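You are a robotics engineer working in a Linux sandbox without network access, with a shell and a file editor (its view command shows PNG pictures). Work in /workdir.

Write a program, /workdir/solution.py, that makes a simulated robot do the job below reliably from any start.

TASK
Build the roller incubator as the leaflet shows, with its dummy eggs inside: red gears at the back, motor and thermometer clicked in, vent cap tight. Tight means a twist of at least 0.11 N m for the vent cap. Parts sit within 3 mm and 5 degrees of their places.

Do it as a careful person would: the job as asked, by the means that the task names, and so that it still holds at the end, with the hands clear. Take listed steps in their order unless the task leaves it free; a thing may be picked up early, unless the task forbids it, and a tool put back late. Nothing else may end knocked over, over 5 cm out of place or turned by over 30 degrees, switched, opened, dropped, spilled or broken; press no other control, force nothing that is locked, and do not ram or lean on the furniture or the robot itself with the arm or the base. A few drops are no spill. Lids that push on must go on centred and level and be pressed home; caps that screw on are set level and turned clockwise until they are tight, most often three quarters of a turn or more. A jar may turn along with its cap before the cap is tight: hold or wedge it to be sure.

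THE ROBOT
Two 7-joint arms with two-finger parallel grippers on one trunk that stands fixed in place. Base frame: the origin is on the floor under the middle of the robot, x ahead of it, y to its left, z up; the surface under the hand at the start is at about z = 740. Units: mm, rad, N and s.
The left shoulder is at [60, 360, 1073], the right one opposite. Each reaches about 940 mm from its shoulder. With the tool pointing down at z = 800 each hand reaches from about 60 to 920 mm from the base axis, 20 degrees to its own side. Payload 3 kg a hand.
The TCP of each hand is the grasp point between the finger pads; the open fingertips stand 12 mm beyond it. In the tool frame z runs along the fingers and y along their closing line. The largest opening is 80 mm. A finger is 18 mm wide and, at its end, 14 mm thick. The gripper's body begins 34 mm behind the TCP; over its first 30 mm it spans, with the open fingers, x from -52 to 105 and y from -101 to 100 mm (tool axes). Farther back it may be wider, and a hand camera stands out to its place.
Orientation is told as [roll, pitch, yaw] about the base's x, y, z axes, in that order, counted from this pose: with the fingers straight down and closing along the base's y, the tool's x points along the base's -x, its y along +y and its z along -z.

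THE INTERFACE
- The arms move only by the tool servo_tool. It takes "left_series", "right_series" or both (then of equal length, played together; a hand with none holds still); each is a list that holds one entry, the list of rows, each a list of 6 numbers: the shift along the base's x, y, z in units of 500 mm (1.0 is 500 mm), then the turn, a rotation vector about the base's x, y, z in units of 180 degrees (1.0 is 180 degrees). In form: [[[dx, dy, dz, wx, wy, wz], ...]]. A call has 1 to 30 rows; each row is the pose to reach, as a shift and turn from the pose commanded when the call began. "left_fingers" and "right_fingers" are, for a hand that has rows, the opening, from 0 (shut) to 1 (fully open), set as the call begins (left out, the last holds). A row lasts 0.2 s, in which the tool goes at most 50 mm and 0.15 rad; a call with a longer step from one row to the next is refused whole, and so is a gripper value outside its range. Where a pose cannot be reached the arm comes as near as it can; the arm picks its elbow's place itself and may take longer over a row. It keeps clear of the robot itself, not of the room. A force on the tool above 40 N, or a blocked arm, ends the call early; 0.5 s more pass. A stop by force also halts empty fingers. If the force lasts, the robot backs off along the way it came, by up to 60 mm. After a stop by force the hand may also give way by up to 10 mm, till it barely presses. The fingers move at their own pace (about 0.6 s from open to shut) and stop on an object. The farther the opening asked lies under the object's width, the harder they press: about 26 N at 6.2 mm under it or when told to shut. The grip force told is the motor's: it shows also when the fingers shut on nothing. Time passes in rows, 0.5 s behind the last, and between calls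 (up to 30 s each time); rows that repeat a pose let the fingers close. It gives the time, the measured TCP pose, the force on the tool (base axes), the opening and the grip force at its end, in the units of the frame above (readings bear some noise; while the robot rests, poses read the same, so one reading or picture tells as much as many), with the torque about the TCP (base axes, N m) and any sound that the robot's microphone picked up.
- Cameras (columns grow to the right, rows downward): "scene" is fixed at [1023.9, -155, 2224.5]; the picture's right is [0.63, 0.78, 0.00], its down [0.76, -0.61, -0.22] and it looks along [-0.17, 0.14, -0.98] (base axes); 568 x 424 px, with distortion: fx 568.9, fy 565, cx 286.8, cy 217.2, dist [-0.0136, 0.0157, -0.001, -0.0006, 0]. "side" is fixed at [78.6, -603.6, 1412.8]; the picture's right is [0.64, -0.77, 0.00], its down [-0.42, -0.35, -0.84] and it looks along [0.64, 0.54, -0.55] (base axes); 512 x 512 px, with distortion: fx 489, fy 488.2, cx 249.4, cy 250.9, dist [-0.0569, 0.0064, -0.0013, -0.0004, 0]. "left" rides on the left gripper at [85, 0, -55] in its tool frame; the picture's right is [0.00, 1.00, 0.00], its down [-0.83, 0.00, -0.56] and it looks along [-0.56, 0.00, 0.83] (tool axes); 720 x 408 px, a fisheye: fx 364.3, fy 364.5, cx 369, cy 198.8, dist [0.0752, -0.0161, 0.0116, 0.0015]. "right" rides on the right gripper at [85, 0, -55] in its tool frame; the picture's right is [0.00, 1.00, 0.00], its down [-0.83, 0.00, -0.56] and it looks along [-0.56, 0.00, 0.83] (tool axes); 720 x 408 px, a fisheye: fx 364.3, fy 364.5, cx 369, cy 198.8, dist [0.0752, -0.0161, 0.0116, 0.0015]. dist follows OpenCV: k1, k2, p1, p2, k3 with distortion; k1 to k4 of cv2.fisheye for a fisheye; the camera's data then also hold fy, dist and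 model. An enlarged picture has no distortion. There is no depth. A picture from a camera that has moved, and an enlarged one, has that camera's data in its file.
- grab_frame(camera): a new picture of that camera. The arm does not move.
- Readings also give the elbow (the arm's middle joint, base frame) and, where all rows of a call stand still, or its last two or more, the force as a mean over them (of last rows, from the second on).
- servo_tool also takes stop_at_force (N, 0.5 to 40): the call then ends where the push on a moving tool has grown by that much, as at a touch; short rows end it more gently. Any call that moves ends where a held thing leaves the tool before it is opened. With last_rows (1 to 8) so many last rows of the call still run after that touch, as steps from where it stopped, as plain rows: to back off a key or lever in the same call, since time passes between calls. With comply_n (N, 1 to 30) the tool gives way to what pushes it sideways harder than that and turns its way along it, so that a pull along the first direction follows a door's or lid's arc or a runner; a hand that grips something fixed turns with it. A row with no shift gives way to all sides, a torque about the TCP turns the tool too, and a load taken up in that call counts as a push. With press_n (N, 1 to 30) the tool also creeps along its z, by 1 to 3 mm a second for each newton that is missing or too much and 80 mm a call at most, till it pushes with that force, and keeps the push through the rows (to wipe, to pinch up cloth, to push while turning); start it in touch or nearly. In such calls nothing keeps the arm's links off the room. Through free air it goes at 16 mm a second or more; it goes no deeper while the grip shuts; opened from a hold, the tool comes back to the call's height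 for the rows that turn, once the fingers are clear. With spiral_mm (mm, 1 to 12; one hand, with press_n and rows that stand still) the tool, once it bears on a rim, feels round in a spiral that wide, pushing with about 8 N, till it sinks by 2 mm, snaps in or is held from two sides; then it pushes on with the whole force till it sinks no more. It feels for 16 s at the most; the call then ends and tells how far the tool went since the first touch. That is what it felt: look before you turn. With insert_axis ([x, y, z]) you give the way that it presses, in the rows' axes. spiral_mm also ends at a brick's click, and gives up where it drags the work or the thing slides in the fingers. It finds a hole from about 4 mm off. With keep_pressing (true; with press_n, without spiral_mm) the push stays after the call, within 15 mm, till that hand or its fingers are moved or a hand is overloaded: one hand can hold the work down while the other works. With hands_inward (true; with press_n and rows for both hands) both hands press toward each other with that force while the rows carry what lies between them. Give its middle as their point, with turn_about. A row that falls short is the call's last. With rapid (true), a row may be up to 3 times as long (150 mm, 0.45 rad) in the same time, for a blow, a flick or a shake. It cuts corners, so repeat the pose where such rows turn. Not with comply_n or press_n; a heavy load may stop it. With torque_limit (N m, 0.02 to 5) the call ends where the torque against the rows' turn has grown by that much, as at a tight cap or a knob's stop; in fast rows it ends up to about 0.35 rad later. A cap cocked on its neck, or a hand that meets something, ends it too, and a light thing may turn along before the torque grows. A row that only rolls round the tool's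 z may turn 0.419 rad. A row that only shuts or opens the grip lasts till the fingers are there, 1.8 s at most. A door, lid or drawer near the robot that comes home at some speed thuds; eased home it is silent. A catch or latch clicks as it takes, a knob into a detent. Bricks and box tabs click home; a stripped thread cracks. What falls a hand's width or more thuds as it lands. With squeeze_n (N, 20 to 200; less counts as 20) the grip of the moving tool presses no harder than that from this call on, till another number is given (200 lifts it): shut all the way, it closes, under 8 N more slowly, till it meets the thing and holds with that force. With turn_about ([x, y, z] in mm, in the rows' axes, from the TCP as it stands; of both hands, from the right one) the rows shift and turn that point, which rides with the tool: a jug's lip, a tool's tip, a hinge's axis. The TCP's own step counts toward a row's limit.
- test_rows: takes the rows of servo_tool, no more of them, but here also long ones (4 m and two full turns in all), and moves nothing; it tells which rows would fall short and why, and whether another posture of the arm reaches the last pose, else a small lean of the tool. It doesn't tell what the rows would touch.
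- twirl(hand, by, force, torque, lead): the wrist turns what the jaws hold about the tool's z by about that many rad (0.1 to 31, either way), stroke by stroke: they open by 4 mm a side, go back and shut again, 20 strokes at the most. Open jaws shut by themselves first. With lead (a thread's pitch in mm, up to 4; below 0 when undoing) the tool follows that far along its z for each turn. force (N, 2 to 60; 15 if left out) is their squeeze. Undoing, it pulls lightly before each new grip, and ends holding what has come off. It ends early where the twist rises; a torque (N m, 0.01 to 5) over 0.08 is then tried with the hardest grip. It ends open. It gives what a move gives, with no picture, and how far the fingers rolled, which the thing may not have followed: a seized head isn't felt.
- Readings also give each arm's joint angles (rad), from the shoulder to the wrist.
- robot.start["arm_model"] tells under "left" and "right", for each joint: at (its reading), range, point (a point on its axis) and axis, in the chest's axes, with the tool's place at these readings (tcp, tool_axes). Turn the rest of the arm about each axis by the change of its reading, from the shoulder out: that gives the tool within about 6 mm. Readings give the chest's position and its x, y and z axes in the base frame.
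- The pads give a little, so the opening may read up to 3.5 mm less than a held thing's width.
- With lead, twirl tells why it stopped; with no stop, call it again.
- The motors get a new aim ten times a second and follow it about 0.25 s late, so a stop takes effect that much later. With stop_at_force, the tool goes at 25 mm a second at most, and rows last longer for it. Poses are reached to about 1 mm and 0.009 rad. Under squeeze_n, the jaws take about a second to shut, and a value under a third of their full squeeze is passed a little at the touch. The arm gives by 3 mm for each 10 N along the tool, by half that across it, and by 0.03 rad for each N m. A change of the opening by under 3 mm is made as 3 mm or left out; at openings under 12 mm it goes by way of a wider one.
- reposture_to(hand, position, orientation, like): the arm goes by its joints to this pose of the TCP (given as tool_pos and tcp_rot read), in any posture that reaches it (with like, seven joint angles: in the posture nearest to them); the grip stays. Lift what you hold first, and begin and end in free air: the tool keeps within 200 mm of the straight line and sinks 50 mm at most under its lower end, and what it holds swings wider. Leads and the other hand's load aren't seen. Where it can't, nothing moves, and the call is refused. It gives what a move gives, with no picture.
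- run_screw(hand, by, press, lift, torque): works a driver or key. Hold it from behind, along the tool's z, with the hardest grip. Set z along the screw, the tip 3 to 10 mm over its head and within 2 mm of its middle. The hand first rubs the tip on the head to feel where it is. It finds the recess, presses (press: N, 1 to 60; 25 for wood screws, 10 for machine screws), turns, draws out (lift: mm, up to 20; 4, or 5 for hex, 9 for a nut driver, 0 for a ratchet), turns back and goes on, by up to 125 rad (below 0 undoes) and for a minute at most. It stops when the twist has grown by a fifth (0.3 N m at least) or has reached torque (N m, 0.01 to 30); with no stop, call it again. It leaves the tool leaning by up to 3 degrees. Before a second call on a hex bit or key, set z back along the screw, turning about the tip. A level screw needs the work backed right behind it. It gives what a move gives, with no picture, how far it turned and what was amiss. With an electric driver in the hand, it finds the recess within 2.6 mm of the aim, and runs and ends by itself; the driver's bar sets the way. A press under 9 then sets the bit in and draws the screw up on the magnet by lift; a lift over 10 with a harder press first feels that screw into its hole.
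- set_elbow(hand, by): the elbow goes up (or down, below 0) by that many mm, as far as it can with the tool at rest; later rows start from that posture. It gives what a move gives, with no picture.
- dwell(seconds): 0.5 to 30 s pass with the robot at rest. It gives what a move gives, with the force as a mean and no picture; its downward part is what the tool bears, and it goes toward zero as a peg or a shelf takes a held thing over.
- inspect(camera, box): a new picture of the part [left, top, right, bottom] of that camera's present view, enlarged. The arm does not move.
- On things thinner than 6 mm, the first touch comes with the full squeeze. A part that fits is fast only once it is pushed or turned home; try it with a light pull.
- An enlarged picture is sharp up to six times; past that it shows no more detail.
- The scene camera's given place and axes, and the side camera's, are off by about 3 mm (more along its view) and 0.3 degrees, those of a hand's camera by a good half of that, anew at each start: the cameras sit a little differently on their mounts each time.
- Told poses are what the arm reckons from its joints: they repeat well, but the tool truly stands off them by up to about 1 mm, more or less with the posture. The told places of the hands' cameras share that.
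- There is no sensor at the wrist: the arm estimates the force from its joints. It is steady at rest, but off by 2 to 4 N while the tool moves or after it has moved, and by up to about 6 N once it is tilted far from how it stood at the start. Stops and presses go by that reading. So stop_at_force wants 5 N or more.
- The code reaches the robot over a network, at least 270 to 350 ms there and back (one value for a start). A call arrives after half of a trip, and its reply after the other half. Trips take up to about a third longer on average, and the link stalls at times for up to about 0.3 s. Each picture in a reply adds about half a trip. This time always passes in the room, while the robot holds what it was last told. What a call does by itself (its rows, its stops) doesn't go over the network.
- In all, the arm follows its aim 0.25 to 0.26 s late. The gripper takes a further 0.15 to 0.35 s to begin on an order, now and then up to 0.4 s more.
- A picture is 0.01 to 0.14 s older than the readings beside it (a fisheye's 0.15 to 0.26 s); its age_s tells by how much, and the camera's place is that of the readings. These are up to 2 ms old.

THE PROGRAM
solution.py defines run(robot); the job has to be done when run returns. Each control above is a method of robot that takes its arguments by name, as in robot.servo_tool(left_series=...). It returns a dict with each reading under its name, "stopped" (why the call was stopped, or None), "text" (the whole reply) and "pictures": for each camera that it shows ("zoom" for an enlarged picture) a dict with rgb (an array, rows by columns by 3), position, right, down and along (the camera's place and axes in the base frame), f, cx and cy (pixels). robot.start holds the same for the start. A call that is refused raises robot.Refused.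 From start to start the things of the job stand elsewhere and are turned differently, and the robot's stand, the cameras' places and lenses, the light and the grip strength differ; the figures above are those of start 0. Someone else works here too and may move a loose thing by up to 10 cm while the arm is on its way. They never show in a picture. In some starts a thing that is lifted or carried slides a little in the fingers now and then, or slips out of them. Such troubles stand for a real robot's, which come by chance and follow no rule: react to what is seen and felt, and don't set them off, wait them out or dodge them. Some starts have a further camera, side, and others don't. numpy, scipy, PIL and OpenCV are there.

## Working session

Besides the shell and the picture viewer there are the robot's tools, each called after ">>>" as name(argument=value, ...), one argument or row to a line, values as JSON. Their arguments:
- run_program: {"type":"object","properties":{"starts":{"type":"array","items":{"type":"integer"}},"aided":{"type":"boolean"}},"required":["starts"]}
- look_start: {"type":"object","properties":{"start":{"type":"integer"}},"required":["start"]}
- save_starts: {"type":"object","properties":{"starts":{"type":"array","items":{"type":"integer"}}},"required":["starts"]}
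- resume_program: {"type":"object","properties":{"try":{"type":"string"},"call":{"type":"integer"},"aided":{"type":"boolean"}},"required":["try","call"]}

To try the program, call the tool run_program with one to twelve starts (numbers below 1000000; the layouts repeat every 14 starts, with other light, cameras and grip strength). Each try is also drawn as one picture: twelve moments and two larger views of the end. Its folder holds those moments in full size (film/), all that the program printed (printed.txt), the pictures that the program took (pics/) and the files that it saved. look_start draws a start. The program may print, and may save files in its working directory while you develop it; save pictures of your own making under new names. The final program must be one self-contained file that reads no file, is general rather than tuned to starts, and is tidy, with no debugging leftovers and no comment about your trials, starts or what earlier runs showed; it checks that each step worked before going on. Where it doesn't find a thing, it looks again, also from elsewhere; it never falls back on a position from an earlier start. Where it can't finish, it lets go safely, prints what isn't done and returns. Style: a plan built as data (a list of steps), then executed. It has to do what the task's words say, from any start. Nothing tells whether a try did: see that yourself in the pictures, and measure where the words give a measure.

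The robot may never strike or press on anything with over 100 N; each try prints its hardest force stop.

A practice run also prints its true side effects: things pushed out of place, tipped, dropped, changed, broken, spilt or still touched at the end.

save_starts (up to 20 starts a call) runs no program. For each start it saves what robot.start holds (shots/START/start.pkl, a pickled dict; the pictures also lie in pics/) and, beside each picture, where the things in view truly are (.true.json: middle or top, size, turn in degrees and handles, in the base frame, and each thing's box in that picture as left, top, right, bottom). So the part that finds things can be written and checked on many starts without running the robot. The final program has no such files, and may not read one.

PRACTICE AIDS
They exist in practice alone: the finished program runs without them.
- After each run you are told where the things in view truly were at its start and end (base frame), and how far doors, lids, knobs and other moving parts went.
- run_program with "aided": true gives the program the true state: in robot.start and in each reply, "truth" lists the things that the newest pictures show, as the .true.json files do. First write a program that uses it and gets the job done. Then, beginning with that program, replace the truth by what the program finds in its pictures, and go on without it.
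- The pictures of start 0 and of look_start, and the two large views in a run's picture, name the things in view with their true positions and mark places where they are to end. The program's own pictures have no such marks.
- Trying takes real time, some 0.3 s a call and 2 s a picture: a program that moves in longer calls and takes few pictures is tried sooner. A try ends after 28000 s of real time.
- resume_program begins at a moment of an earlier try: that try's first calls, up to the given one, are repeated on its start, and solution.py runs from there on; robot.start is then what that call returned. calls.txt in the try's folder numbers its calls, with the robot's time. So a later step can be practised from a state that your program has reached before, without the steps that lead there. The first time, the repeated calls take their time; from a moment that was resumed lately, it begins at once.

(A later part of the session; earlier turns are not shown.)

>>> run_program(
  starts=[112,113,114,115,116,117,118,119,120,121,122,123],
  aided=true,
)

```text
start 112: the program ran to its end; ended at 782 s after 274 calls; force stops 0; side effects: none; picture: runs/024_start112/film.png
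truly, at the start (base frame, mm): water pan middle [612.0, 380.0, 750.0], turned -91.0 degrees; wick pot middle [613.0, -357.0, 763.0], turned 40.0 degrees; egg roller middle [825.0, -163.0, 764.0], turned -85.0 degrees; egg roller middle [828.0, -207.0, 764.0], turned -85.0 degrees; egg roller middle [832.0, -252.0, 764.0], turned -85.0 degrees; egg roller middle [835.0, -294.0, 764.0], turned -85.0 degrees; keeper bar middle [618.0, 40.0, 746.0], turned -81.0 degrees; keeper bar middle [621.0, -165.0, 746.0], turned -98.0 degrees; dummy egg middle [692.0, -206.0, 765.0], turned -87.0 degrees; dummy egg middle [695.0, -266.0, 765.0], turned -87.0 degrees; dummy egg middle [699.0, -326.0, 765.0], turned -87.0 degrees; incubator cover middle [859.0, 351.0, 797.0], turned -86.0 degrees; turning motor middle [884.0, -411.0, 757.0], turned -173.0 degrees; vent cap middle [654.0, 238.0, 747.0], turned -164.0 degrees; stem thermometer middle [711.0, 378.0, 762.0], turned 144.0 degrees; egg cradle middle [695.0, -266.0, 745.0], turned -87.0 degrees
truly, at the end (base frame, mm): water pan middle [756.0, 72.0, 790.0], turned 90.0 degrees; wick pot middle [718.0, -46.0, 803.0], turned 37.0 degrees; egg roller middle [825.0, -163.0, 764.0], turned -85.0 degrees; egg roller middle [827.0, -209.0, 764.0], turned -85.0 degrees; egg roller middle [832.0, -252.0, 764.0], turned -85.0 degrees; egg roller middle [835.0, -294.0, 764.0], turned -85.0 degrees; keeper bar middle [580.0, 110.0, 746.0], turned -82.0 degrees; keeper bar middle [621.0, -165.0, 746.0], turned -98.0 degrees; dummy egg middle [692.0, -206.0, 765.0], turned -87.0 degrees; dummy egg middle [695.0, -266.0, 765.0], turned -87.0 degrees; dummy egg middle [699.0, -326.0, 765.0], turned -87.0 degrees; incubator cover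 middle [859.0, 351.0, 797.0], turned -86.0 degrees; turning motor middle [793.0, -55.0, 809.0], turned -142.0 degrees; vent cap middle [654.0, 238.0, 747.0], turned -164.0 degrees; stem thermometer middle [711.0, 378.0, 762.0], turned 144.0 degrees; leaflet middle [1099.0, 103.0, 873.0], turned -88.0 degrees
Trying again, as the fingers missed the water pan.
INJECT water pan 93 [600.9 422.1 787.7] 0.0 False
INJECT turning motor 137 [ 872.5 -376.4  826.2] 0.0 False
Trying again, as the turning motor does not sit right.
FAILED 2 274 Trouble('the turning motor is not to be found')

start 113: the program ran to its end; ended at 1115 s after 489 calls; force stops 0; side effects: none; picture: runs/024_start113/film.png
truly, at the start (base frame, mm): water pan middle [613.0, 425.0, 750.0], turned -90.0 degrees; wick pot middle [695.0, -488.0, 763.0], turned 97.0 degrees; egg roller middle [832.0, -149.0, 764.0], turned -75.0 degrees; egg roller middle [843.0, -191.0, 764.0], turned -75.0 degrees; egg roller middle [855.0, -235.0, 764.0], turned -75.0 degrees; egg roller middle [866.0, -276.0, 764.0], turned -75.0 degrees; keeper bar middle [856.0, 306.0, 746.0], turned 1.0 degrees; keeper bar middle [623.0, -65.0, 746.0], turned -86.0 degrees; dummy egg middle [692.0, -153.0, 765.0], turned -88.0 degrees; dummy egg middle [694.0, -213.0, 765.0], turned -88.0 degrees; dummy egg middle [695.0, -273.0, 765.0], turned -88.0 degrees; incubator cover middle [790.0, 451.0, 797.0], turned -180.0 degrees; turning motor middle [722.0, -378.0, 757.0], turned 163.0 degrees; vent cap middle [910.0, 153.0, 747.0], turned -115.0 degrees; stem thermometer middle [585.0, 203.0, 756.0], turned -151.0 degrees; thermometer stand middle [643.0, 249.0, 756.0], turned -106.0 degrees
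truly, at the end (base frame, mm): water pan middle [754.0, 71.0, 790.0], turned -90.0 degrees; wick pot middle [719.0, -46.0, 803.0], turned 109.0 degrees; egg roller middle [764.0, 93.0, 818.0], turned -90.0 degrees; egg roller middle [764.0, 4.0, 818.0], turned -90.0 degrees; egg roller middle [764.0, 138.0, 818.0], turned 90.0 degrees; egg roller middle [764.0, 50.0, 818.0], turned -90.0 degrees; keeper bar middle [695.0, 72.0, 831.0], turned -90.0 degrees; keeper bar middle [831.0, 72.0, 831.0], turned 90.0 degrees; dummy egg middle [733.0, 27.0, 839.0], turned -92.0 degrees; dummy egg middle [733.0, 115.0, 839.0], turned -90.0 degrees; dummy egg middle [787.0, 71.0, 840.0], turned 88.0 degrees; incubator cover middle [764.0, 45.0, 837.0], turned -90.0 degrees; turning motor middle [808.0, -47.0, 804.0], turned -90.0 degrees; vent cap middle [763.0, 137.0, 878.0], turned -85.0 degrees; stem thermometer middle [764.0, -47.0, 871.0], turned -14.0 degrees; thermometer stand middle [643.0, 249.0, 756.0], turned -106.0 degrees
INJECT water pan 96 [613.4 425.1 790. ] 0.0 False
INJECT incubator cover 364 [786.4 403.9 872.5] 0.0 False
INJECT vent cap 458 [743.8 289.4 866.1] 0.0 False
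ALL DONE 489 1114 1413

start 114: the program ran to its end; ended at 1030 s after 441 calls; force stops 0; side effects: none; picture: runs/024_start114/film.png
truly, at the start (base frame, mm): water pan middle [661.0, 509.0, 750.0], turned -172.0 degrees; wick pot middle [557.0, -79.0, 763.0], turned 43.0 degrees; egg roller middle [833.0, -155.0, 764.0], turned -77.0 degrees; egg roller middle [843.0, -198.0, 764.0], turned -77.0 degrees; egg roller middle [854.0, -242.0, 764.0], turned -77.0 degrees; egg roller middle [864.0, -284.0, 764.0], turned -77.0 degrees; keeper bar middle [620.0, 149.0, 746.0], turned -102.0 degrees; keeper bar middle [624.0, -34.0, 746.0], turned -98.0 degrees; dummy egg middle [695.0, -129.0, 765.0], turned -85.0 degrees; dummy egg middle [700.0, -189.0, 765.0], turned -85.0 degrees; dummy egg middle [705.0, -249.0, 765.0], turned -85.0 degrees; incubator cover middle [884.0, 418.0, 797.0], turned -20.0 degrees; turning motor middle [919.0, -384.0, 757.0], turned 150.0 degrees; vent cap middle [765.0, 251.0, 747.0], turned 177.0 degrees; stem thermometer middle [564.0, 337.0, 760.0], turned 168.0 degrees; thermometer stand middle [683.0, 322.0, 756.0], turned -90.0 degrees
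truly, at the end (base frame, mm): water pan middle [755.0, 71.0, 790.0], turned 90.0 degrees; wick pot middle [718.0, -46.0, 803.0], turned 12.0 degrees; egg roller middle [764.0, 93.0, 818.0], turned -90.0 degrees; egg roller middle [764.0, 4.0, 818.0], turned -90.0 degrees; egg roller middle [763.0, 138.0, 818.0], turned 90.0 degrees; egg roller middle [763.0, 50.0, 818.0], turned -90.0 degrees; keeper bar middle [831.0, 71.0, 831.0], turned -89.0 degrees; keeper bar middle [695.0, 71.0, 831.0], turned 90.0 degrees; dummy egg middle [732.0, 27.0, 839.0], turned -89.0 degrees; dummy egg middle [787.0, 71.0, 840.0], turned -91.0 degrees; dummy egg middle [733.0, 115.0, 839.0], turned -91.0 degrees; incubator cover middle [763.0, 45.0, 837.0], turned -90.0 degrees; turning motor middle [808.0, -47.0, 804.0], turned -90.0 degrees; vent cap middle [763.0, 137.0, 878.0], turned -118.0 degrees; stem thermometer middle [763.0, -47.0, 870.0], turned -42.0 degrees; thermometer stand middle [683.0, 322.0, 756.0], turned -90.0 degrees
INJECT dummy egg 254 [ 699.3 -190.   861. ] 0.0 False
INJECT incubator cover 329 [883.6 418.1 893.9] 0.0 False
INJECT vent cap 408 [764.7 251.8 779.5] 0.0 False
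ALL DONE 441 1030 1333

start 115: the program ran to its end; ended at 1350 s after 574 calls; force stops 0; side effects: none; picture: runs/024_start115/film.png
truly, at the start (base frame, mm): water pan middle [737.0, 455.0, 750.0], turned -175.0 degrees; wick pot middle [755.0, -357.0, 763.0], turned -107.0 degrees; egg roller middle [832.0, -129.0, 764.0], turned -93.0 degrees; egg roller middle [830.0, -173.0, 764.0], turned -93.0 degrees; egg roller middle [828.0, -218.0, 764.0], turned -93.0 degrees; egg roller middle [827.0, -261.0, 764.0], turned -93.0 degrees; keeper bar middle [615.0, 186.0, 746.0], turned 92.0 degrees; keeper bar middle [620.0, -215.0, 746.0], turned -97.0 degrees; dummy egg middle [696.0, -134.0, 765.0], turned -87.0 degrees; dummy egg middle [700.0, -194.0, 765.0], turned -87.0 degrees; dummy egg middle [703.0, -254.0, 765.0], turned -87.0 degrees; incubator cover middle [950.0, 484.0, 797.0], turned 178.0 degrees; turning motor middle [943.0, -373.0, 757.0], turned 43.0 degrees; vent cap middle [751.0, 319.0, 747.0], turned -22.0 degrees; stem thermometer middle [626.0, 335.0, 760.0], turned -88.0 degrees; thermometer stand middle [683.0, 372.0, 756.0], turned -90.0 degrees
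truly, at the end (base frame, mm): water pan middle [756.0, 121.0, 790.0], turned 90.0 degrees; wick pot middle [718.0, 4.0, 803.0], turned -113.0 degrees; egg roller middle [764.0, 100.0, 818.0], turned -90.0 degrees; egg roller middle [764.0, 54.0, 818.0], turned -90.0 degrees; egg roller middle [763.0, 188.0, 818.0], turned 90.0 degrees; egg roller middle [763.0, 144.0, 818.0], turned -90.0 degrees; keeper bar middle [694.0, 122.0, 831.0], turned -90.0 degrees; keeper bar middle [831.0, 120.0, 831.0], turned -90.0 degrees; dummy egg middle [788.0, 122.0, 840.0], turned -91.0 degrees; dummy egg middle [732.0, 166.0, 840.0], turned -90.0 degrees; dummy egg middle [733.0, 77.0, 839.0], turned -91.0 degrees; incubator cover middle [762.0, 95.0, 837.0], turned -90.0 degrees; turning motor middle [808.0, 3.0, 804.0], turned -90.0 degrees; vent cap middle [763.0, 187.0, 878.0], turned 18.0 degrees; stem thermometer middle [762.0, 3.0, 871.0], turned 28.0 degrees; thermometer stand middle [683.0, 372.0, 756.0], turned -90.0 degrees
INJECT wick pot 58 [ 756.2 -356.1  794.3] 13.2 False
INJECT turning motor 118 [ 869.4 -377.2  791.2] 0.0 False
INJECT egg roller 235 [ 782.9 -205.1  822.4] 0.0 False
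INJECT keeper bar 296 [612.9 230.8 870.8] 0.0 False
INJECT incubator cover 461 [761.6 480.8 871.8] 0.0 False
INJECT vent cap 542 [751.8 322.  912.3] 0.0 False
ALL DONE 574 1350 1678

start 116: the program ran to its end; ended at 1184 s after 507 calls; force stops 0; side effects: none; picture: runs/024_start116/film.png
truly, at the start (base frame, mm): water pan middle [646.0, 497.0, 750.0], turned 54.0 degrees; wick pot middle [579.0, -205.0, 763.0], turned 64.0 degrees; egg roller middle [843.0, -163.0, 764.0], turned -86.0 degrees; egg roller middle [846.0, -207.0, 764.0], turned -86.0 degrees; egg roller middle [849.0, -252.0, 764.0], turned -86.0 degrees; egg roller middle [852.0, -295.0, 764.0], turned -86.0 degrees; keeper bar middle [652.0, 80.0, 746.0], turned 91.0 degrees; keeper bar middle [602.0, 53.0, 746.0], turned -95.0 degrees; dummy egg middle [659.0, -201.0, 765.0], turned -74.0 degrees; dummy egg middle [676.0, -259.0, 765.0], turned -74.0 degrees; dummy egg middle [692.0, -316.0, 765.0], turned -74.0 degrees; incubator cover middle [827.0, 371.0, 797.0], turned -95.0 degrees; turning motor middle [770.0, -447.0, 757.0], turned -136.0 degrees; vent cap middle [629.0, 220.0, 747.0], turned 161.0 degrees; stem thermometer middle [673.0, 362.0, 760.0], turned -110.0 degrees; thermometer stand middle [683.0, 322.0, 756.0], turned -90.0 degrees
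truly, at the end (base frame, mm): water pan middle [756.0, 72.0, 790.0], turned -90.0 degrees; wick pot middle [718.0, -46.0, 803.0], turned 45.0 degrees; egg roller middle [764.0, 50.0, 818.0], turned -90.0 degrees; egg roller middle [764.0, 4.0, 818.0], turned -90.0 degrees; egg roller middle [764.0, 138.0, 818.0], turned 90.0 degrees; egg roller middle [763.0, 93.0, 818.0], turned -90.0 degrees; keeper bar middle [695.0, 71.0, 831.0], turned -90.0 degrees; keeper bar middle [831.0, 70.0, 831.0], turned 90.0 degrees; dummy egg middle [733.0, 115.0, 839.0], turned 89.0 degrees; dummy egg middle [733.0, 27.0, 839.0], turned -91.0 degrees; dummy egg middle [787.0, 71.0, 840.0], turned 90.0 degrees; incubator cover middle [763.0, 45.0, 837.0], turned -90.0 degrees; turning motor middle [808.0, -47.0, 804.0], turned -90.0 degrees; vent cap middle [763.0, 137.0, 878.0], turned 169.0 degrees; stem thermometer middle [762.0, -47.0, 871.0], turned -7.0 degrees; thermometer stand middle [683.0, 322.0, 756.0], turned -90.0 degrees
INJECT water pan 79 [646.5 498.4 790.2] 0.0 False
INJECT stem thermometer 414 [673.1 365.5 796.6] 0.0 False
INJECT vent cap 474 [629.5 221.3 863.2] 0.0 False
ALL DONE 507 1183 1503

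start 117: the program ran to its end; ended at 1491 s after 705 calls; force stops 0; side effects: none; picture: runs/024_start117/film.png
truly, at the start (base frame, mm): water pan middle [762.0, 543.0, 750.0], turned -99.0 degrees; wick pot middle [664.0, -393.0, 763.0], turned 16.0 degrees; egg roller middle [829.0, -166.0, 764.0], turned -84.0 degrees; egg roller middle [833.0, -210.0, 764.0], turned -84.0 degrees; egg roller middle [838.0, -255.0, 764.0], turned -84.0 degrees; egg roller middle [842.0, -297.0, 764.0], turned -84.0 degrees; keeper bar middle [609.0, 222.0, 746.0], turned 91.0 degrees; keeper bar middle [586.0, 30.0, 746.0], turned 114.0 degrees; dummy egg middle [703.0, -170.0, 765.0], turned -90.0 degrees; dummy egg middle [703.0, -230.0, 765.0], turned -90.0 degrees; dummy egg middle [703.0, -290.0, 765.0], turned -90.0 degrees; incubator cover middle [964.0, 448.0, 797.0], turned 138.0 degrees; turning motor middle [781.0, -450.0, 757.0], turned -5.0 degrees; vent cap middle [676.0, 228.0, 747.0], turned 173.0 degrees; stem thermometer middle [786.0, 270.0, 760.0], turned 33.0 degrees; thermometer stand middle [683.0, 322.0, 756.0], turned -90.0 degrees
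truly, at the end (base frame, mm): water pan middle [754.0, 71.0, 790.0], turned -90.0 degrees; wick pot middle [719.0, -47.0, 803.0], turned 83.0 degrees; egg roller middle [764.0, 93.0, 818.0], turned -90.0 degrees; egg roller middle [764.0, 4.0, 818.0], turned -90.0 degrees; egg roller middle [764.0, 138.0, 818.0], turned 90.0 degrees; egg roller middle [763.0, 50.0, 818.0], turned -90.0 degrees; keeper bar middle [831.0, 71.0, 831.0], turned 90.0 degrees; keeper bar middle [696.0, 71.0, 831.0], turned 90.0 degrees; dummy egg middle [732.0, 27.0, 839.0], turned 88.0 degrees; dummy egg middle [732.0, 115.0, 839.0], turned -90.0 degrees; dummy egg middle [787.0, 71.0, 840.0], turned 89.0 degrees; incubator cover middle [764.0, 44.0, 837.0], turned -90.0 degrees; turning motor middle [808.0, -47.0, 804.0], turned -90.0 degrees; vent cap middle [676.0, 228.0, 747.0], turned 173.0 degrees; stem thermometer middle [767.0, 433.0, 756.0], turned -28.0 degrees; thermometer stand middle [683.0, 315.0, 756.0], turned -90.0 degrees
INJECT wick pot 46 [ 680.8 -277.8  832.7] 0.0 False
INJECT turning motor 123 [ 756.1 -445.9  814. ] 0.0 False
INJECT egg roller 184 [ 822.1 -299.7  813. ] 0.0 False
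INJECT incubator cover 397 [927.  457.4 872.1] 0.0 False
INJECT stem thermometer 505 [759.8 398.  809.2] 0.0 False
Trying again, as the left arm was stopped: stopped in row 18 (left hand): the arm was blocked; the commanded p
Trying again, as the fingers met something on their way to the stem thermometer.
Trying again, as the left arm was stopped: stopped in row 12 (left hand): the arm was blocked (forearm on some
Trying again, as the fingers met something on their way to the stem thermometer.
FAILED 13 705 Trouble('the stem thermometer did not get to its place')

start 118: the program ran to its end; ended at 1165 s after 488 calls; force stops 0; side effects: none; picture: runs/024_start118/film.png
truly, at the start (base frame, mm): water pan middle [629.0, 450.0, 750.0], turned -11.0 degrees; wick pot middle [680.0, -405.0, 763.0], turned -42.0 degrees; egg roller middle [837.0, -185.0, 764.0], turned -94.0 degrees; egg roller middle [834.0, -228.0, 764.0], turned -94.0 degrees; egg roller middle [831.0, -274.0, 764.0], turned -94.0 degrees; egg roller middle [828.0, -316.0, 764.0], turned -94.0 degrees; keeper bar middle [893.0, 177.0, 746.0], turned -59.0 degrees; keeper bar middle [620.0, -231.0, 746.0], turned 75.0 degrees; dummy egg middle [698.0, -205.0, 765.0], turned -92.0 degrees; dummy egg middle [696.0, -265.0, 765.0], turned -92.0 degrees; dummy egg middle [693.0, -325.0, 765.0], turned -92.0 degrees; incubator cover middle [933.0, 382.0, 797.0], turned -177.0 degrees; turning motor middle [771.0, -426.0, 757.0], turned 151.0 degrees; vent cap middle [678.0, 214.0, 747.0], turned 169.0 degrees; stem thermometer middle [722.0, 339.0, 760.0], turned -152.0 degrees; thermometer stand middle [683.0, 322.0, 756.0], turned -90.0 degrees
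truly, at the end (base frame, mm): water pan middle [755.0, 72.0, 790.0], turned -90.0 degrees; wick pot middle [719.0, -47.0, 803.0], turned -44.0 degrees; egg roller middle [763.0, 48.0, 818.0], turned -90.0 degrees; egg roller middle [764.0, 4.0, 818.0], turned -90.0 degrees; egg roller middle [763.0, 138.0, 818.0], turned 90.0 degrees; egg roller middle [763.0, 92.0, 818.0], turned -90.0 degrees; keeper bar middle [695.0, 70.0, 831.0], turned -90.0 degrees; keeper bar middle [831.0, 70.0, 831.0], turned 90.0 degrees; dummy egg middle [732.0, 115.0, 839.0], turned -91.0 degrees; dummy egg middle [733.0, 26.0, 840.0], turned -91.0 degrees; dummy egg middle [788.0, 70.0, 840.0], turned 88.0 degrees; incubator cover middle [763.0, 44.0, 837.0], turned -90.0 degrees; turning motor middle [808.0, -47.0, 804.0], turned -90.0 degrees; vent cap middle [763.0, 136.0, 878.0], turned -178.0 degrees; stem thermometer middle [764.0, -48.0, 871.0], turned 65.0 degrees; thermometer stand middle [683.0, 322.0, 756.0], turned -90.0 degrees
INJECT egg roller 144 [ 785.6 -261.7  816.9] 0.0 False
INJECT keeper bar 258 [642.9 417.9 870. ] 0.0 False
INJECT incubator cover 358 [841.6 540.9 904.4] 0.0 False
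INJECT stem thermometer 402 [721.5 340.8 811.8] 0.0 False
ALL DONE 488 1164 1500

start 119: the program ran to its end; ended at 603 s after 191 calls; force stops 0; side effects: none; picture: runs/024_start119/film.png
truly, at the start (base frame, mm): water pan middle [695.0, 492.0, 750.0], turned -59.0 degrees; wick pot middle [645.0, -301.0, 763.0], turned -157.0 degrees; egg roller middle [847.0, -139.0, 764.0], turned -95.0 degrees; egg roller middle [843.0, -183.0, 764.0], turned -95.0 degrees; egg roller middle [839.0, -228.0, 764.0], turned -95.0 degrees; egg roller middle [835.0, -271.0, 764.0], turned -95.0 degrees; keeper bar middle [597.0, 371.0, 746.0], turned -91.0 degrees; keeper bar middle [607.0, -148.0, 746.0], turned -111.0 degrees; dummy egg middle [701.0, -99.0, 765.0], turned -94.0 degrees; dummy egg middle [697.0, -159.0, 765.0], turned -94.0 degrees; dummy egg middle [692.0, -218.0, 765.0], turned -94.0 degrees; incubator cover middle [930.0, 507.0, 797.0], turned 22.0 degrees; turning motor middle [662.0, -382.0, 757.0], turned -135.0 degrees; vent cap middle [614.0, 128.0, 747.0], turned 20.0 degrees; stem thermometer middle [766.0, 348.0, 760.0], turned 89.0 degrees; thermometer stand middle [683.0, 372.0, 756.0], turned -90.0 degrees
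truly, at the end (base frame, mm): water pan middle [755.0, 121.0, 790.0], turned -90.0 degrees; wick pot middle [717.0, 4.0, 803.0], turned -160.0 degrees; egg roller middle [763.0, 56.0, 818.0], turned -90.0 degrees; egg roller middle [829.0, -200.0, 771.0], turned 92.0 degrees; egg roller middle [839.0, -226.0, 764.0], turned -95.0 degrees; egg roller middle [764.0, 100.0, 818.0], turned -90.0 degrees; keeper bar middle [597.0, 371.0, 746.0], turned -91.0 degrees; keeper bar middle [607.0, -148.0, 746.0], turned -111.0 degrees; dummy egg middle [701.0, -99.0, 765.0], turned -94.0 degrees; dummy egg middle [697.0, -159.0, 765.0], turned -94.0 degrees; dummy egg middle [692.0, -218.0, 765.0], turned -94.0 degrees; incubator cover middle [930.0, 507.0, 797.0], turned 22.0 degrees; turning motor middle [808.0, 3.0, 804.0], turned -90.0 degrees; vent cap middle [614.0, 128.0, 747.0], turned 20.0 degrees; stem thermometer middle [766.0, 348.0, 760.0], turned 89.0 degrees; roller holder middle [841.0, -205.0, 753.0], turned -95.0 degrees
INJECT water pan 54 [705.8 427.2 825.3] 0.0 False
INJECT egg roller 114 [ 813.9 -150.6  816.1] 0.0 False
FAILED 5 191 Trouble('there is no way to bring the egg roller')

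start 120: the program ran to its end; ended at 1099 s after 464 calls; force stops 0; side effects: none; picture: runs/024_start120/film.png
truly, at the start (base frame, mm): water pan middle [709.0, 533.0, 750.0], turned 180.0 degrees; wick pot middle [733.0, -329.0, 763.0], turned 43.0 degrees; egg roller middle [849.0, -89.0, 764.0], turned -99.0 degrees; egg roller middle [843.0, -133.0, 764.0], turned -99.0 degrees; egg roller middle [836.0, -178.0, 764.0], turned -99.0 degrees; egg roller middle [830.0, -220.0, 764.0], turned -99.0 degrees; keeper bar middle [596.0, 195.0, 746.0], turned -83.0 degrees; keeper bar middle [637.0, 82.0, 746.0], turned 91.0 degrees; dummy egg middle [663.0, -91.0, 765.0], turned -87.0 degrees; dummy egg middle [667.0, -151.0, 765.0], turned -87.0 degrees; dummy egg middle [670.0, -211.0, 765.0], turned -87.0 degrees; incubator cover middle [915.0, 536.0, 797.0], turned -1.0 degrees; turning motor middle [860.0, -358.0, 757.0], turned 132.0 degrees; vent cap middle [740.0, 331.0, 747.0], turned -55.0 degrees; stem thermometer middle [635.0, 373.0, 760.0], turned -40.0 degrees; egg cradle middle [667.0, -151.0, 745.0], turned -87.0 degrees
truly, at the end (base frame, mm): water pan middle [756.0, 172.0, 790.0], turned 90.0 degrees; wick pot middle [718.0, 54.0, 803.0], turned 117.0 degrees; egg roller middle [762.0, 237.0, 818.0], turned -90.0 degrees; egg roller middle [763.0, 148.0, 818.0], turned -90.0 degrees; egg roller middle [764.0, 194.0, 818.0], turned 90.0 degrees; egg roller middle [763.0, 105.0, 818.0], turned -90.0 degrees; keeper bar middle [695.0, 170.0, 831.0], turned 90.0 degrees; keeper bar middle [831.0, 170.0, 831.0], turned -90.0 degrees; dummy egg middle [789.0, 171.0, 839.0], turned -90.0 degrees; dummy egg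 middle [670.0, -152.0, 765.0], turned 91.0 degrees; dummy egg middle [670.0, -211.0, 765.0], turned -87.0 degrees; incubator cover middle [897.0, 531.0, 797.0], turned -2.0 degrees; turning motor middle [808.0, 53.0, 804.0], turned 90.0 degrees; vent cap middle [740.0, 331.0, 747.0], turned -55.0 degrees; stem thermometer middle [635.0, 373.0, 760.0], turned -40.0 degrees; egg cradle middle [667.0, -151.0, 745.0], turned -87.0 degrees
INJECT turning motor 120 [598.  -23.8 882.5] 0.0 False
INJECT egg roller 244 [830.4 -86.8 791.2] 0.0 False
Trying again, as the fingers missed the keeper bar.
INJECT dummy egg 432 [ 670.9 -118.   814.1] 0.0 False
FAILED 10 464 Trouble('the dummy egg is not to be found')

start 121: the program ran to its end; ended at 1073 s after 469 calls; force stops 0; side effects: none; picture: runs/024_start121/film.png
truly, at the start (base frame, mm): water pan middle [666.0, 369.0, 750.0], turned 67.0 degrees; wick pot middle [702.0, -491.0, 763.0], turned 100.0 degrees; egg roller middle [834.0, -228.0, 764.0], turned -74.0 degrees; egg roller middle [846.0, -270.0, 764.0], turned -74.0 degrees; egg roller middle [858.0, -314.0, 764.0], turned -74.0 degrees; egg roller middle [869.0, -355.0, 764.0], turned -74.0 degrees; keeper bar middle [588.0, 60.0, 746.0], turned 79.0 degrees; keeper bar middle [646.0, -229.0, 746.0], turned -88.0 degrees; dummy egg middle [703.0, -220.0, 765.0], turned -90.0 degrees; dummy egg middle [703.0, -280.0, 765.0], turned -90.0 degrees; dummy egg middle [703.0, -340.0, 765.0], turned -90.0 degrees; incubator cover middle [836.0, 384.0, 797.0], turned -91.0 degrees; turning motor middle [854.0, -473.0, 757.0], turned 158.0 degrees; vent cap middle [585.0, 238.0, 747.0], turned 72.0 degrees; stem thermometer middle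 [736.0, 250.0, 760.0], turned -27.0 degrees; egg cradle middle [703.0, -280.0, 745.0], turned -90.0 degrees
truly, at the end (base frame, mm): water pan middle [754.0, 21.0, 790.0], turned 90.0 degrees; wick pot middle [719.0, -97.0, 803.0], turned 111.0 degrees; egg roller middle [764.0, 0.0, 818.0], turned -90.0 degrees; egg roller middle [764.0, -46.0, 818.0], turned -90.0 degrees; egg roller middle [764.0, 88.0, 818.0], turned 90.0 degrees; egg roller middle [763.0, 42.0, 818.0], turned -90.0 degrees; keeper bar middle [831.0, 21.0, 831.0], turned 90.0 degrees; keeper bar middle [695.0, 21.0, 831.0], turned -90.0 degrees; dummy egg middle [734.0, -23.0, 839.0], turned -92.0 degrees; dummy egg middle [733.0, 65.0, 839.0], turned -90.0 degrees; dummy egg middle [787.0, 21.0, 840.0], turned -91.0 degrees; incubator cover middle [763.0, -5.0, 837.0], turned -90.0 degrees; turning motor middle [808.0, -97.0, 804.0], turned -90.0 degrees; vent cap middle [763.0, 87.0, 878.0], turned 64.0 degrees; stem thermometer middle [762.0, -97.0, 871.0], turned -56.0 degrees; thermometer stand middle [682.0, 253.0, 756.0], turned -88.0 degrees
INJECT turning motor 84 [ 851.2 -473.2  832.5] 0.0 False
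INJECT egg roller 180 [ 827.2 -322.9  799.7] 0.0 False
INJECT keeper bar 241 [607.3 142.4 870.7] 0.0 False
INJECT stem thermometer 416 [757.5 339.5 834.6] 0.0 False
ALL DONE 469 1073 1414

start 122: the program ran to its end; ended at 284 s after 101 calls; force stops 0; side effects: none; picture: runs/024_start122/film.png
truly, at the start (base frame, mm): water pan middle [646.0, 499.0, 750.0], turned 138.0 degrees; wick pot middle [723.0, -485.0, 763.0], turned -45.0 degrees; egg roller middle [859.0, -155.0, 764.0], turned -103.0 degrees; egg roller middle [849.0, -198.0, 764.0], turned -103.0 degrees; egg roller middle [839.0, -242.0, 764.0], turned -103.0 degrees; egg roller middle [829.0, -284.0, 764.0], turned -103.0 degrees; keeper bar middle [617.0, 157.0, 746.0], turned -104.0 degrees; keeper bar middle [636.0, -66.0, 746.0], turned 126.0 degrees; dummy egg middle [667.0, -184.0, 765.0], turned -85.0 degrees; dummy egg middle [673.0, -244.0, 765.0], turned -85.0 degrees; dummy egg middle [679.0, -303.0, 765.0], turned -85.0 degrees; incubator cover middle [835.0, 379.0, 797.0], turned -82.0 degrees; turning motor middle [854.0, -387.0, 757.0], turned 132.0 degrees; vent cap middle [605.0, 277.0, 747.0], turned -122.0 degrees; stem thermometer middle [580.0, 356.0, 760.0], turned 171.0 degrees; thermometer stand middle [683.0, 322.0, 756.0], turned -90.0 degrees
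truly, at the end (base frame, mm): water pan middle [755.0, 71.0, 790.0], turned 91.0 degrees; wick pot middle [718.0, -46.0, 803.0], turned -30.0 degrees; egg roller middle [859.0, -155.0, 764.0], turned -103.0 degrees; egg roller middle [849.0, -198.0, 764.0], turned -103.0 degrees; egg roller middle [839.0, -242.0, 764.0], turned -103.0 degrees; egg roller middle [829.0, -284.0, 764.0], turned -103.0 degrees; keeper bar middle [617.0, 157.0, 746.0], turned -104.0 degrees; keeper bar middle [636.0, -66.0, 746.0], turned 126.0 degrees; dummy egg middle [667.0, -184.0, 765.0], turned -85.0 degrees; dummy egg middle [673.0, -244.0, 765.0], turned -85.0 degrees; dummy egg middle [679.0, -303.0, 765.0], turned -85.0 degrees; incubator cover middle [835.0, 379.0, 797.0], turned -82.0 degrees; turning motor middle [854.0, -387.0, 757.0], turned 132.0 degrees; vent cap middle [605.0, 277.0, 747.0], turned -122.0 degrees; stem thermometer middle [580.0, 356.0, 760.0], turned 171.0 degrees; thermometer stand middle [683.0, 322.0, 756.0], turned -90.0 degrees
INJECT wick pot 35 [ 722.6 -444.4  793.6] 14.0 False
FAILED 1 101 Trouble('there is no way to bring the water pan')

start 123: the program ran to its end; ended at 1256 s after 522 calls; force stops 0; side effects: none; picture: runs/024_start123/film.png
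truly, at the start (base frame, mm): water pan middle [649.0, 465.0, 750.0], turned 47.0 degrees; wick pot middle [917.0, -483.0, 763.0], turned -52.0 degrees; egg roller middle [836.0, -222.0, 764.0], turned -89.0 degrees; egg roller middle [837.0, -266.0, 764.0], turned -89.0 degrees; egg roller middle [838.0, -311.0, 764.0], turned -89.0 degrees; egg roller middle [839.0, -354.0, 764.0], turned -89.0 degrees; keeper bar middle [623.0, 32.0, 746.0], turned -107.0 degrees; keeper bar middle [577.0, -212.0, 746.0], turned 86.0 degrees; dummy egg middle [684.0, -219.0, 765.0], turned -105.0 degrees; dummy egg middle [668.0, -277.0, 765.0], turned -105.0 degrees; dummy egg middle [653.0, -335.0, 765.0], turned -105.0 degrees; incubator cover middle [834.0, 301.0, 797.0], turned -92.0 degrees; turning motor middle [807.0, -468.0, 757.0], turned -7.0 degrees; vent cap middle [690.0, 157.0, 747.0], turned 66.0 degrees; stem thermometer middle [579.0, 303.0, 760.0], turned 178.0 degrees; thermometer stand middle [683.0, 272.0, 756.0], turned -90.0 degrees
truly, at the end (base frame, mm): water pan middle [756.0, 22.0, 790.0], turned -90.0 degrees; wick pot middle [719.0, -97.0, 803.0], turned 81.0 degrees; egg roller middle [763.0, 0.0, 818.0], turned -90.0 degrees; egg roller middle [763.0, -46.0, 818.0], turned -90.0 degrees; egg roller middle [764.0, 88.0, 818.0], turned 90.0 degrees; egg roller middle [763.0, 43.0, 818.0], turned -90.0 degrees; keeper bar middle [831.0, 21.0, 831.0], turned -89.0 degrees; keeper bar middle [696.0, 21.0, 831.0], turned 90.0 degrees; dummy egg middle [734.0, -23.0, 839.0], turned -91.0 degrees; dummy egg middle [789.0, 21.0, 840.0], turned 88.0 degrees; dummy egg middle [733.0, 65.0, 839.0], turned -90.0 degrees; incubator cover middle [762.0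, -4.0, 837.0], turned -90.0 degrees; turning motor middle [808.0, -97.0, 804.0], turned -90.0 degrees; vent cap middle [762.0, 88.0, 878.0], turned 91.0 degrees; stem thermometer middle [762.0, -96.0, 871.0], turned -3.0 degrees; egg cradle middle [668.0, -277.0, 745.0], turned -105.0 degrees
INJECT water pan 67 [649.6 465.8 789.9] 0.0 False
Trying again, as the water pan does not sit right.
INJECT turning motor 140 [ 805.2 -467.3  791.5] 0.0 False
INJECT keeper bar 342 [ 577.1 -210.4  816.2] 0.0 False
ALL DONE 522 1256 1661
```

```bash
cd /workdir; ls; ls runs | tail -15; wc -l src/*.py; sed -n 1,80p runs/024_start122/log.txt | cut -c1-220
```

```text
__pycache__
dev
pics
runs
shots
solution.py
src
src_014
src_015
src_019
src_023
start0
tmp1.py
tmp2.py
tmp3.py
tmp4.py
tmp5.py
tmp6.py
tmp7.py
tmp8.py
tmp9.py
023_start109
023_start110
023_start111
024_start112
024_start113
024_start114
024_start115
024_start116
024_start117
024_start118
024_start119
024_start120
024_start121
024_start122
024_start123
  202 src/a_geom.py
  157 src/b_cam.py
  165 src/c_arm.py
  124 src/d_parts.py
  318 src/e_see.py
  232 src/f_plan.py
  206 src/g_bench.py
  323 src/h_job.py
 1727 total
== -2 call 0 t=0 real=0
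  23 base 0.67 [762.6  45.  740. ]
  23 incubator cover [(0.83, array([835., 379.])), (0.58, array([838., 379.]))]
  23 roller rack [(0.77, array([ 843., -220.])), (0.47, array([ 823., -215.]))]
  23 egg cradle [(0.76, array([ 673., -243.])), (0.54, array([ 671., -222.]))]
  23 water pan [(0.76, array([646., 499.])), (0.55, array([623., 521.]))]
  23 wick pot [(0.78, array([ 722., -484.])), (0.4, array([ 715., -450.]))]
  23 vent cap [(0.86, array([604., 277.])), (0.42, array([580., 356.]))]
  23 keeper bar [(0.86, array([617., 156.])), (0.82, array([635., -65.]))]
  23 keeper bar [(0.84, array([635., -66.])), (0.25, array([ 642., -164.]))]
  23 turning motor [(0.83, array([ 869., -405.])), (0.71, array([ 841., -373.]))]
  23 thermometer stand [(0.8, array([683., 322.])), (0.39, array([586., 364.]))]
  23 stem thermometer [(0.87, array([580., 356.])), (0.56, array([582., 356.]))]
== -1 call 23 t=62 real=320
== 0 call 23 t=62 real=324
  23 move wick pot r0>0 w38 [3]
  26   sees wick pot 0.78 [ 0.7 -0.1 -0. ] 0.0
  30   grip False [0.7 0.2 0.2] 37.2 38 [-1.2  1.1 -0.8]
INJECT wick pot 35 [ 722.6 -444.4  793.6] 14.0 False
Trying again, as the right arm was stopped: the held thing left the tool.
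  46 find wick pot 0.77 [ 722.3 -444.9  757. ] [-0.  0.  1.]
  46    TRUE-est [-0.3 -0.1  0. ] yaw -43.0 tilt 0
  46 move wick pot r0>0 w38 [3]
  48   sees wick pot 0.78 [ 0.3  0.1 -0. ] 0.0
  52   grip False [-0.1 -0.1  0.2] 36.9 38 [-0.9 -0.7  0.8]
  57   in hand 127 0.54 [0.  0.  2.3] 0.0
  57    TRUE-est [ 0.2 -0.5 -0.3] yaw -29.0 tilt 0
  57   site 0.5 [0.8 0.5 0. ]
  59   set [0.2 0.2 0. ] [-2.3  0.2  4.8] 36.7
  64   left 0.71 [1.  0.8 0. ] [-0.2 -0.1  0. ]
  64    TRUE-est [0.5 1.  0. ] yaw -30.0 tilt 0
== 1 call 64 t=170 real=417
  64 move water pan l0>0 w6 [3]
  67   sees water pan 0.76 [ 0.6 -1.   0. ] 0.2
  71   grip False [-0.4  0.3  0.3] 5.2 6 [-0.8 -0.3  0.8]
      #75 servo_tool stopped: stopped in row 7 (left hand): the held thing left the tool [array([754.7,  71.5, 830.1]), array([ 480.2, -399. , 1100. ])]
Trying again, as the left arm was stopped: stopped in row 7 (left hand): the held thing left the tool; the commanded pose is now the measured one.
  87   flat [(0.0, array([755.,  71., 740.]))] askew [(0.78, array([752.,  72., 787.])), (0.68, array([753.,  72., 782.]))]
  87 find water pan 0.66 [752.1  72.  786.1] [ 0.1 -0.  -1. ]
  87    TRUE-est [ 2.2 -0.8 13.1] yaw 91.0 tilt 0
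  94 find water pan 0.82 [752.7  69.9 786.1] [ 0.1 -0.  -1. ]
  94    TRUE-est [ 1.6  1.3 13.1] yaw 91.0 tilt 0
 101 find water pan 0.83 [752.6  69.5 786.1] [ 0.1 -0.  -1. ]
 101    TRUE-est [ 1.7  1.7 13. ] yaw 91.0 tilt 0
Traceback (most recent call last):
  File "solution.py", line 1805, in run
    h.survey() if k == -2 else h.fetch_early(PLAN) if k == -1 else h.fit(PLAN[k])
                                                                   ~~~~~^^^^^^^^^
  File "solution.py", line 1663, in fit
    raise Trouble(f"there is no way to bring the {step.kind.name}")
<run_path>.Trouble: there is no way to bring the water pan

FAILED 1 101 Trouble('there is no way to bring the water pan')
```

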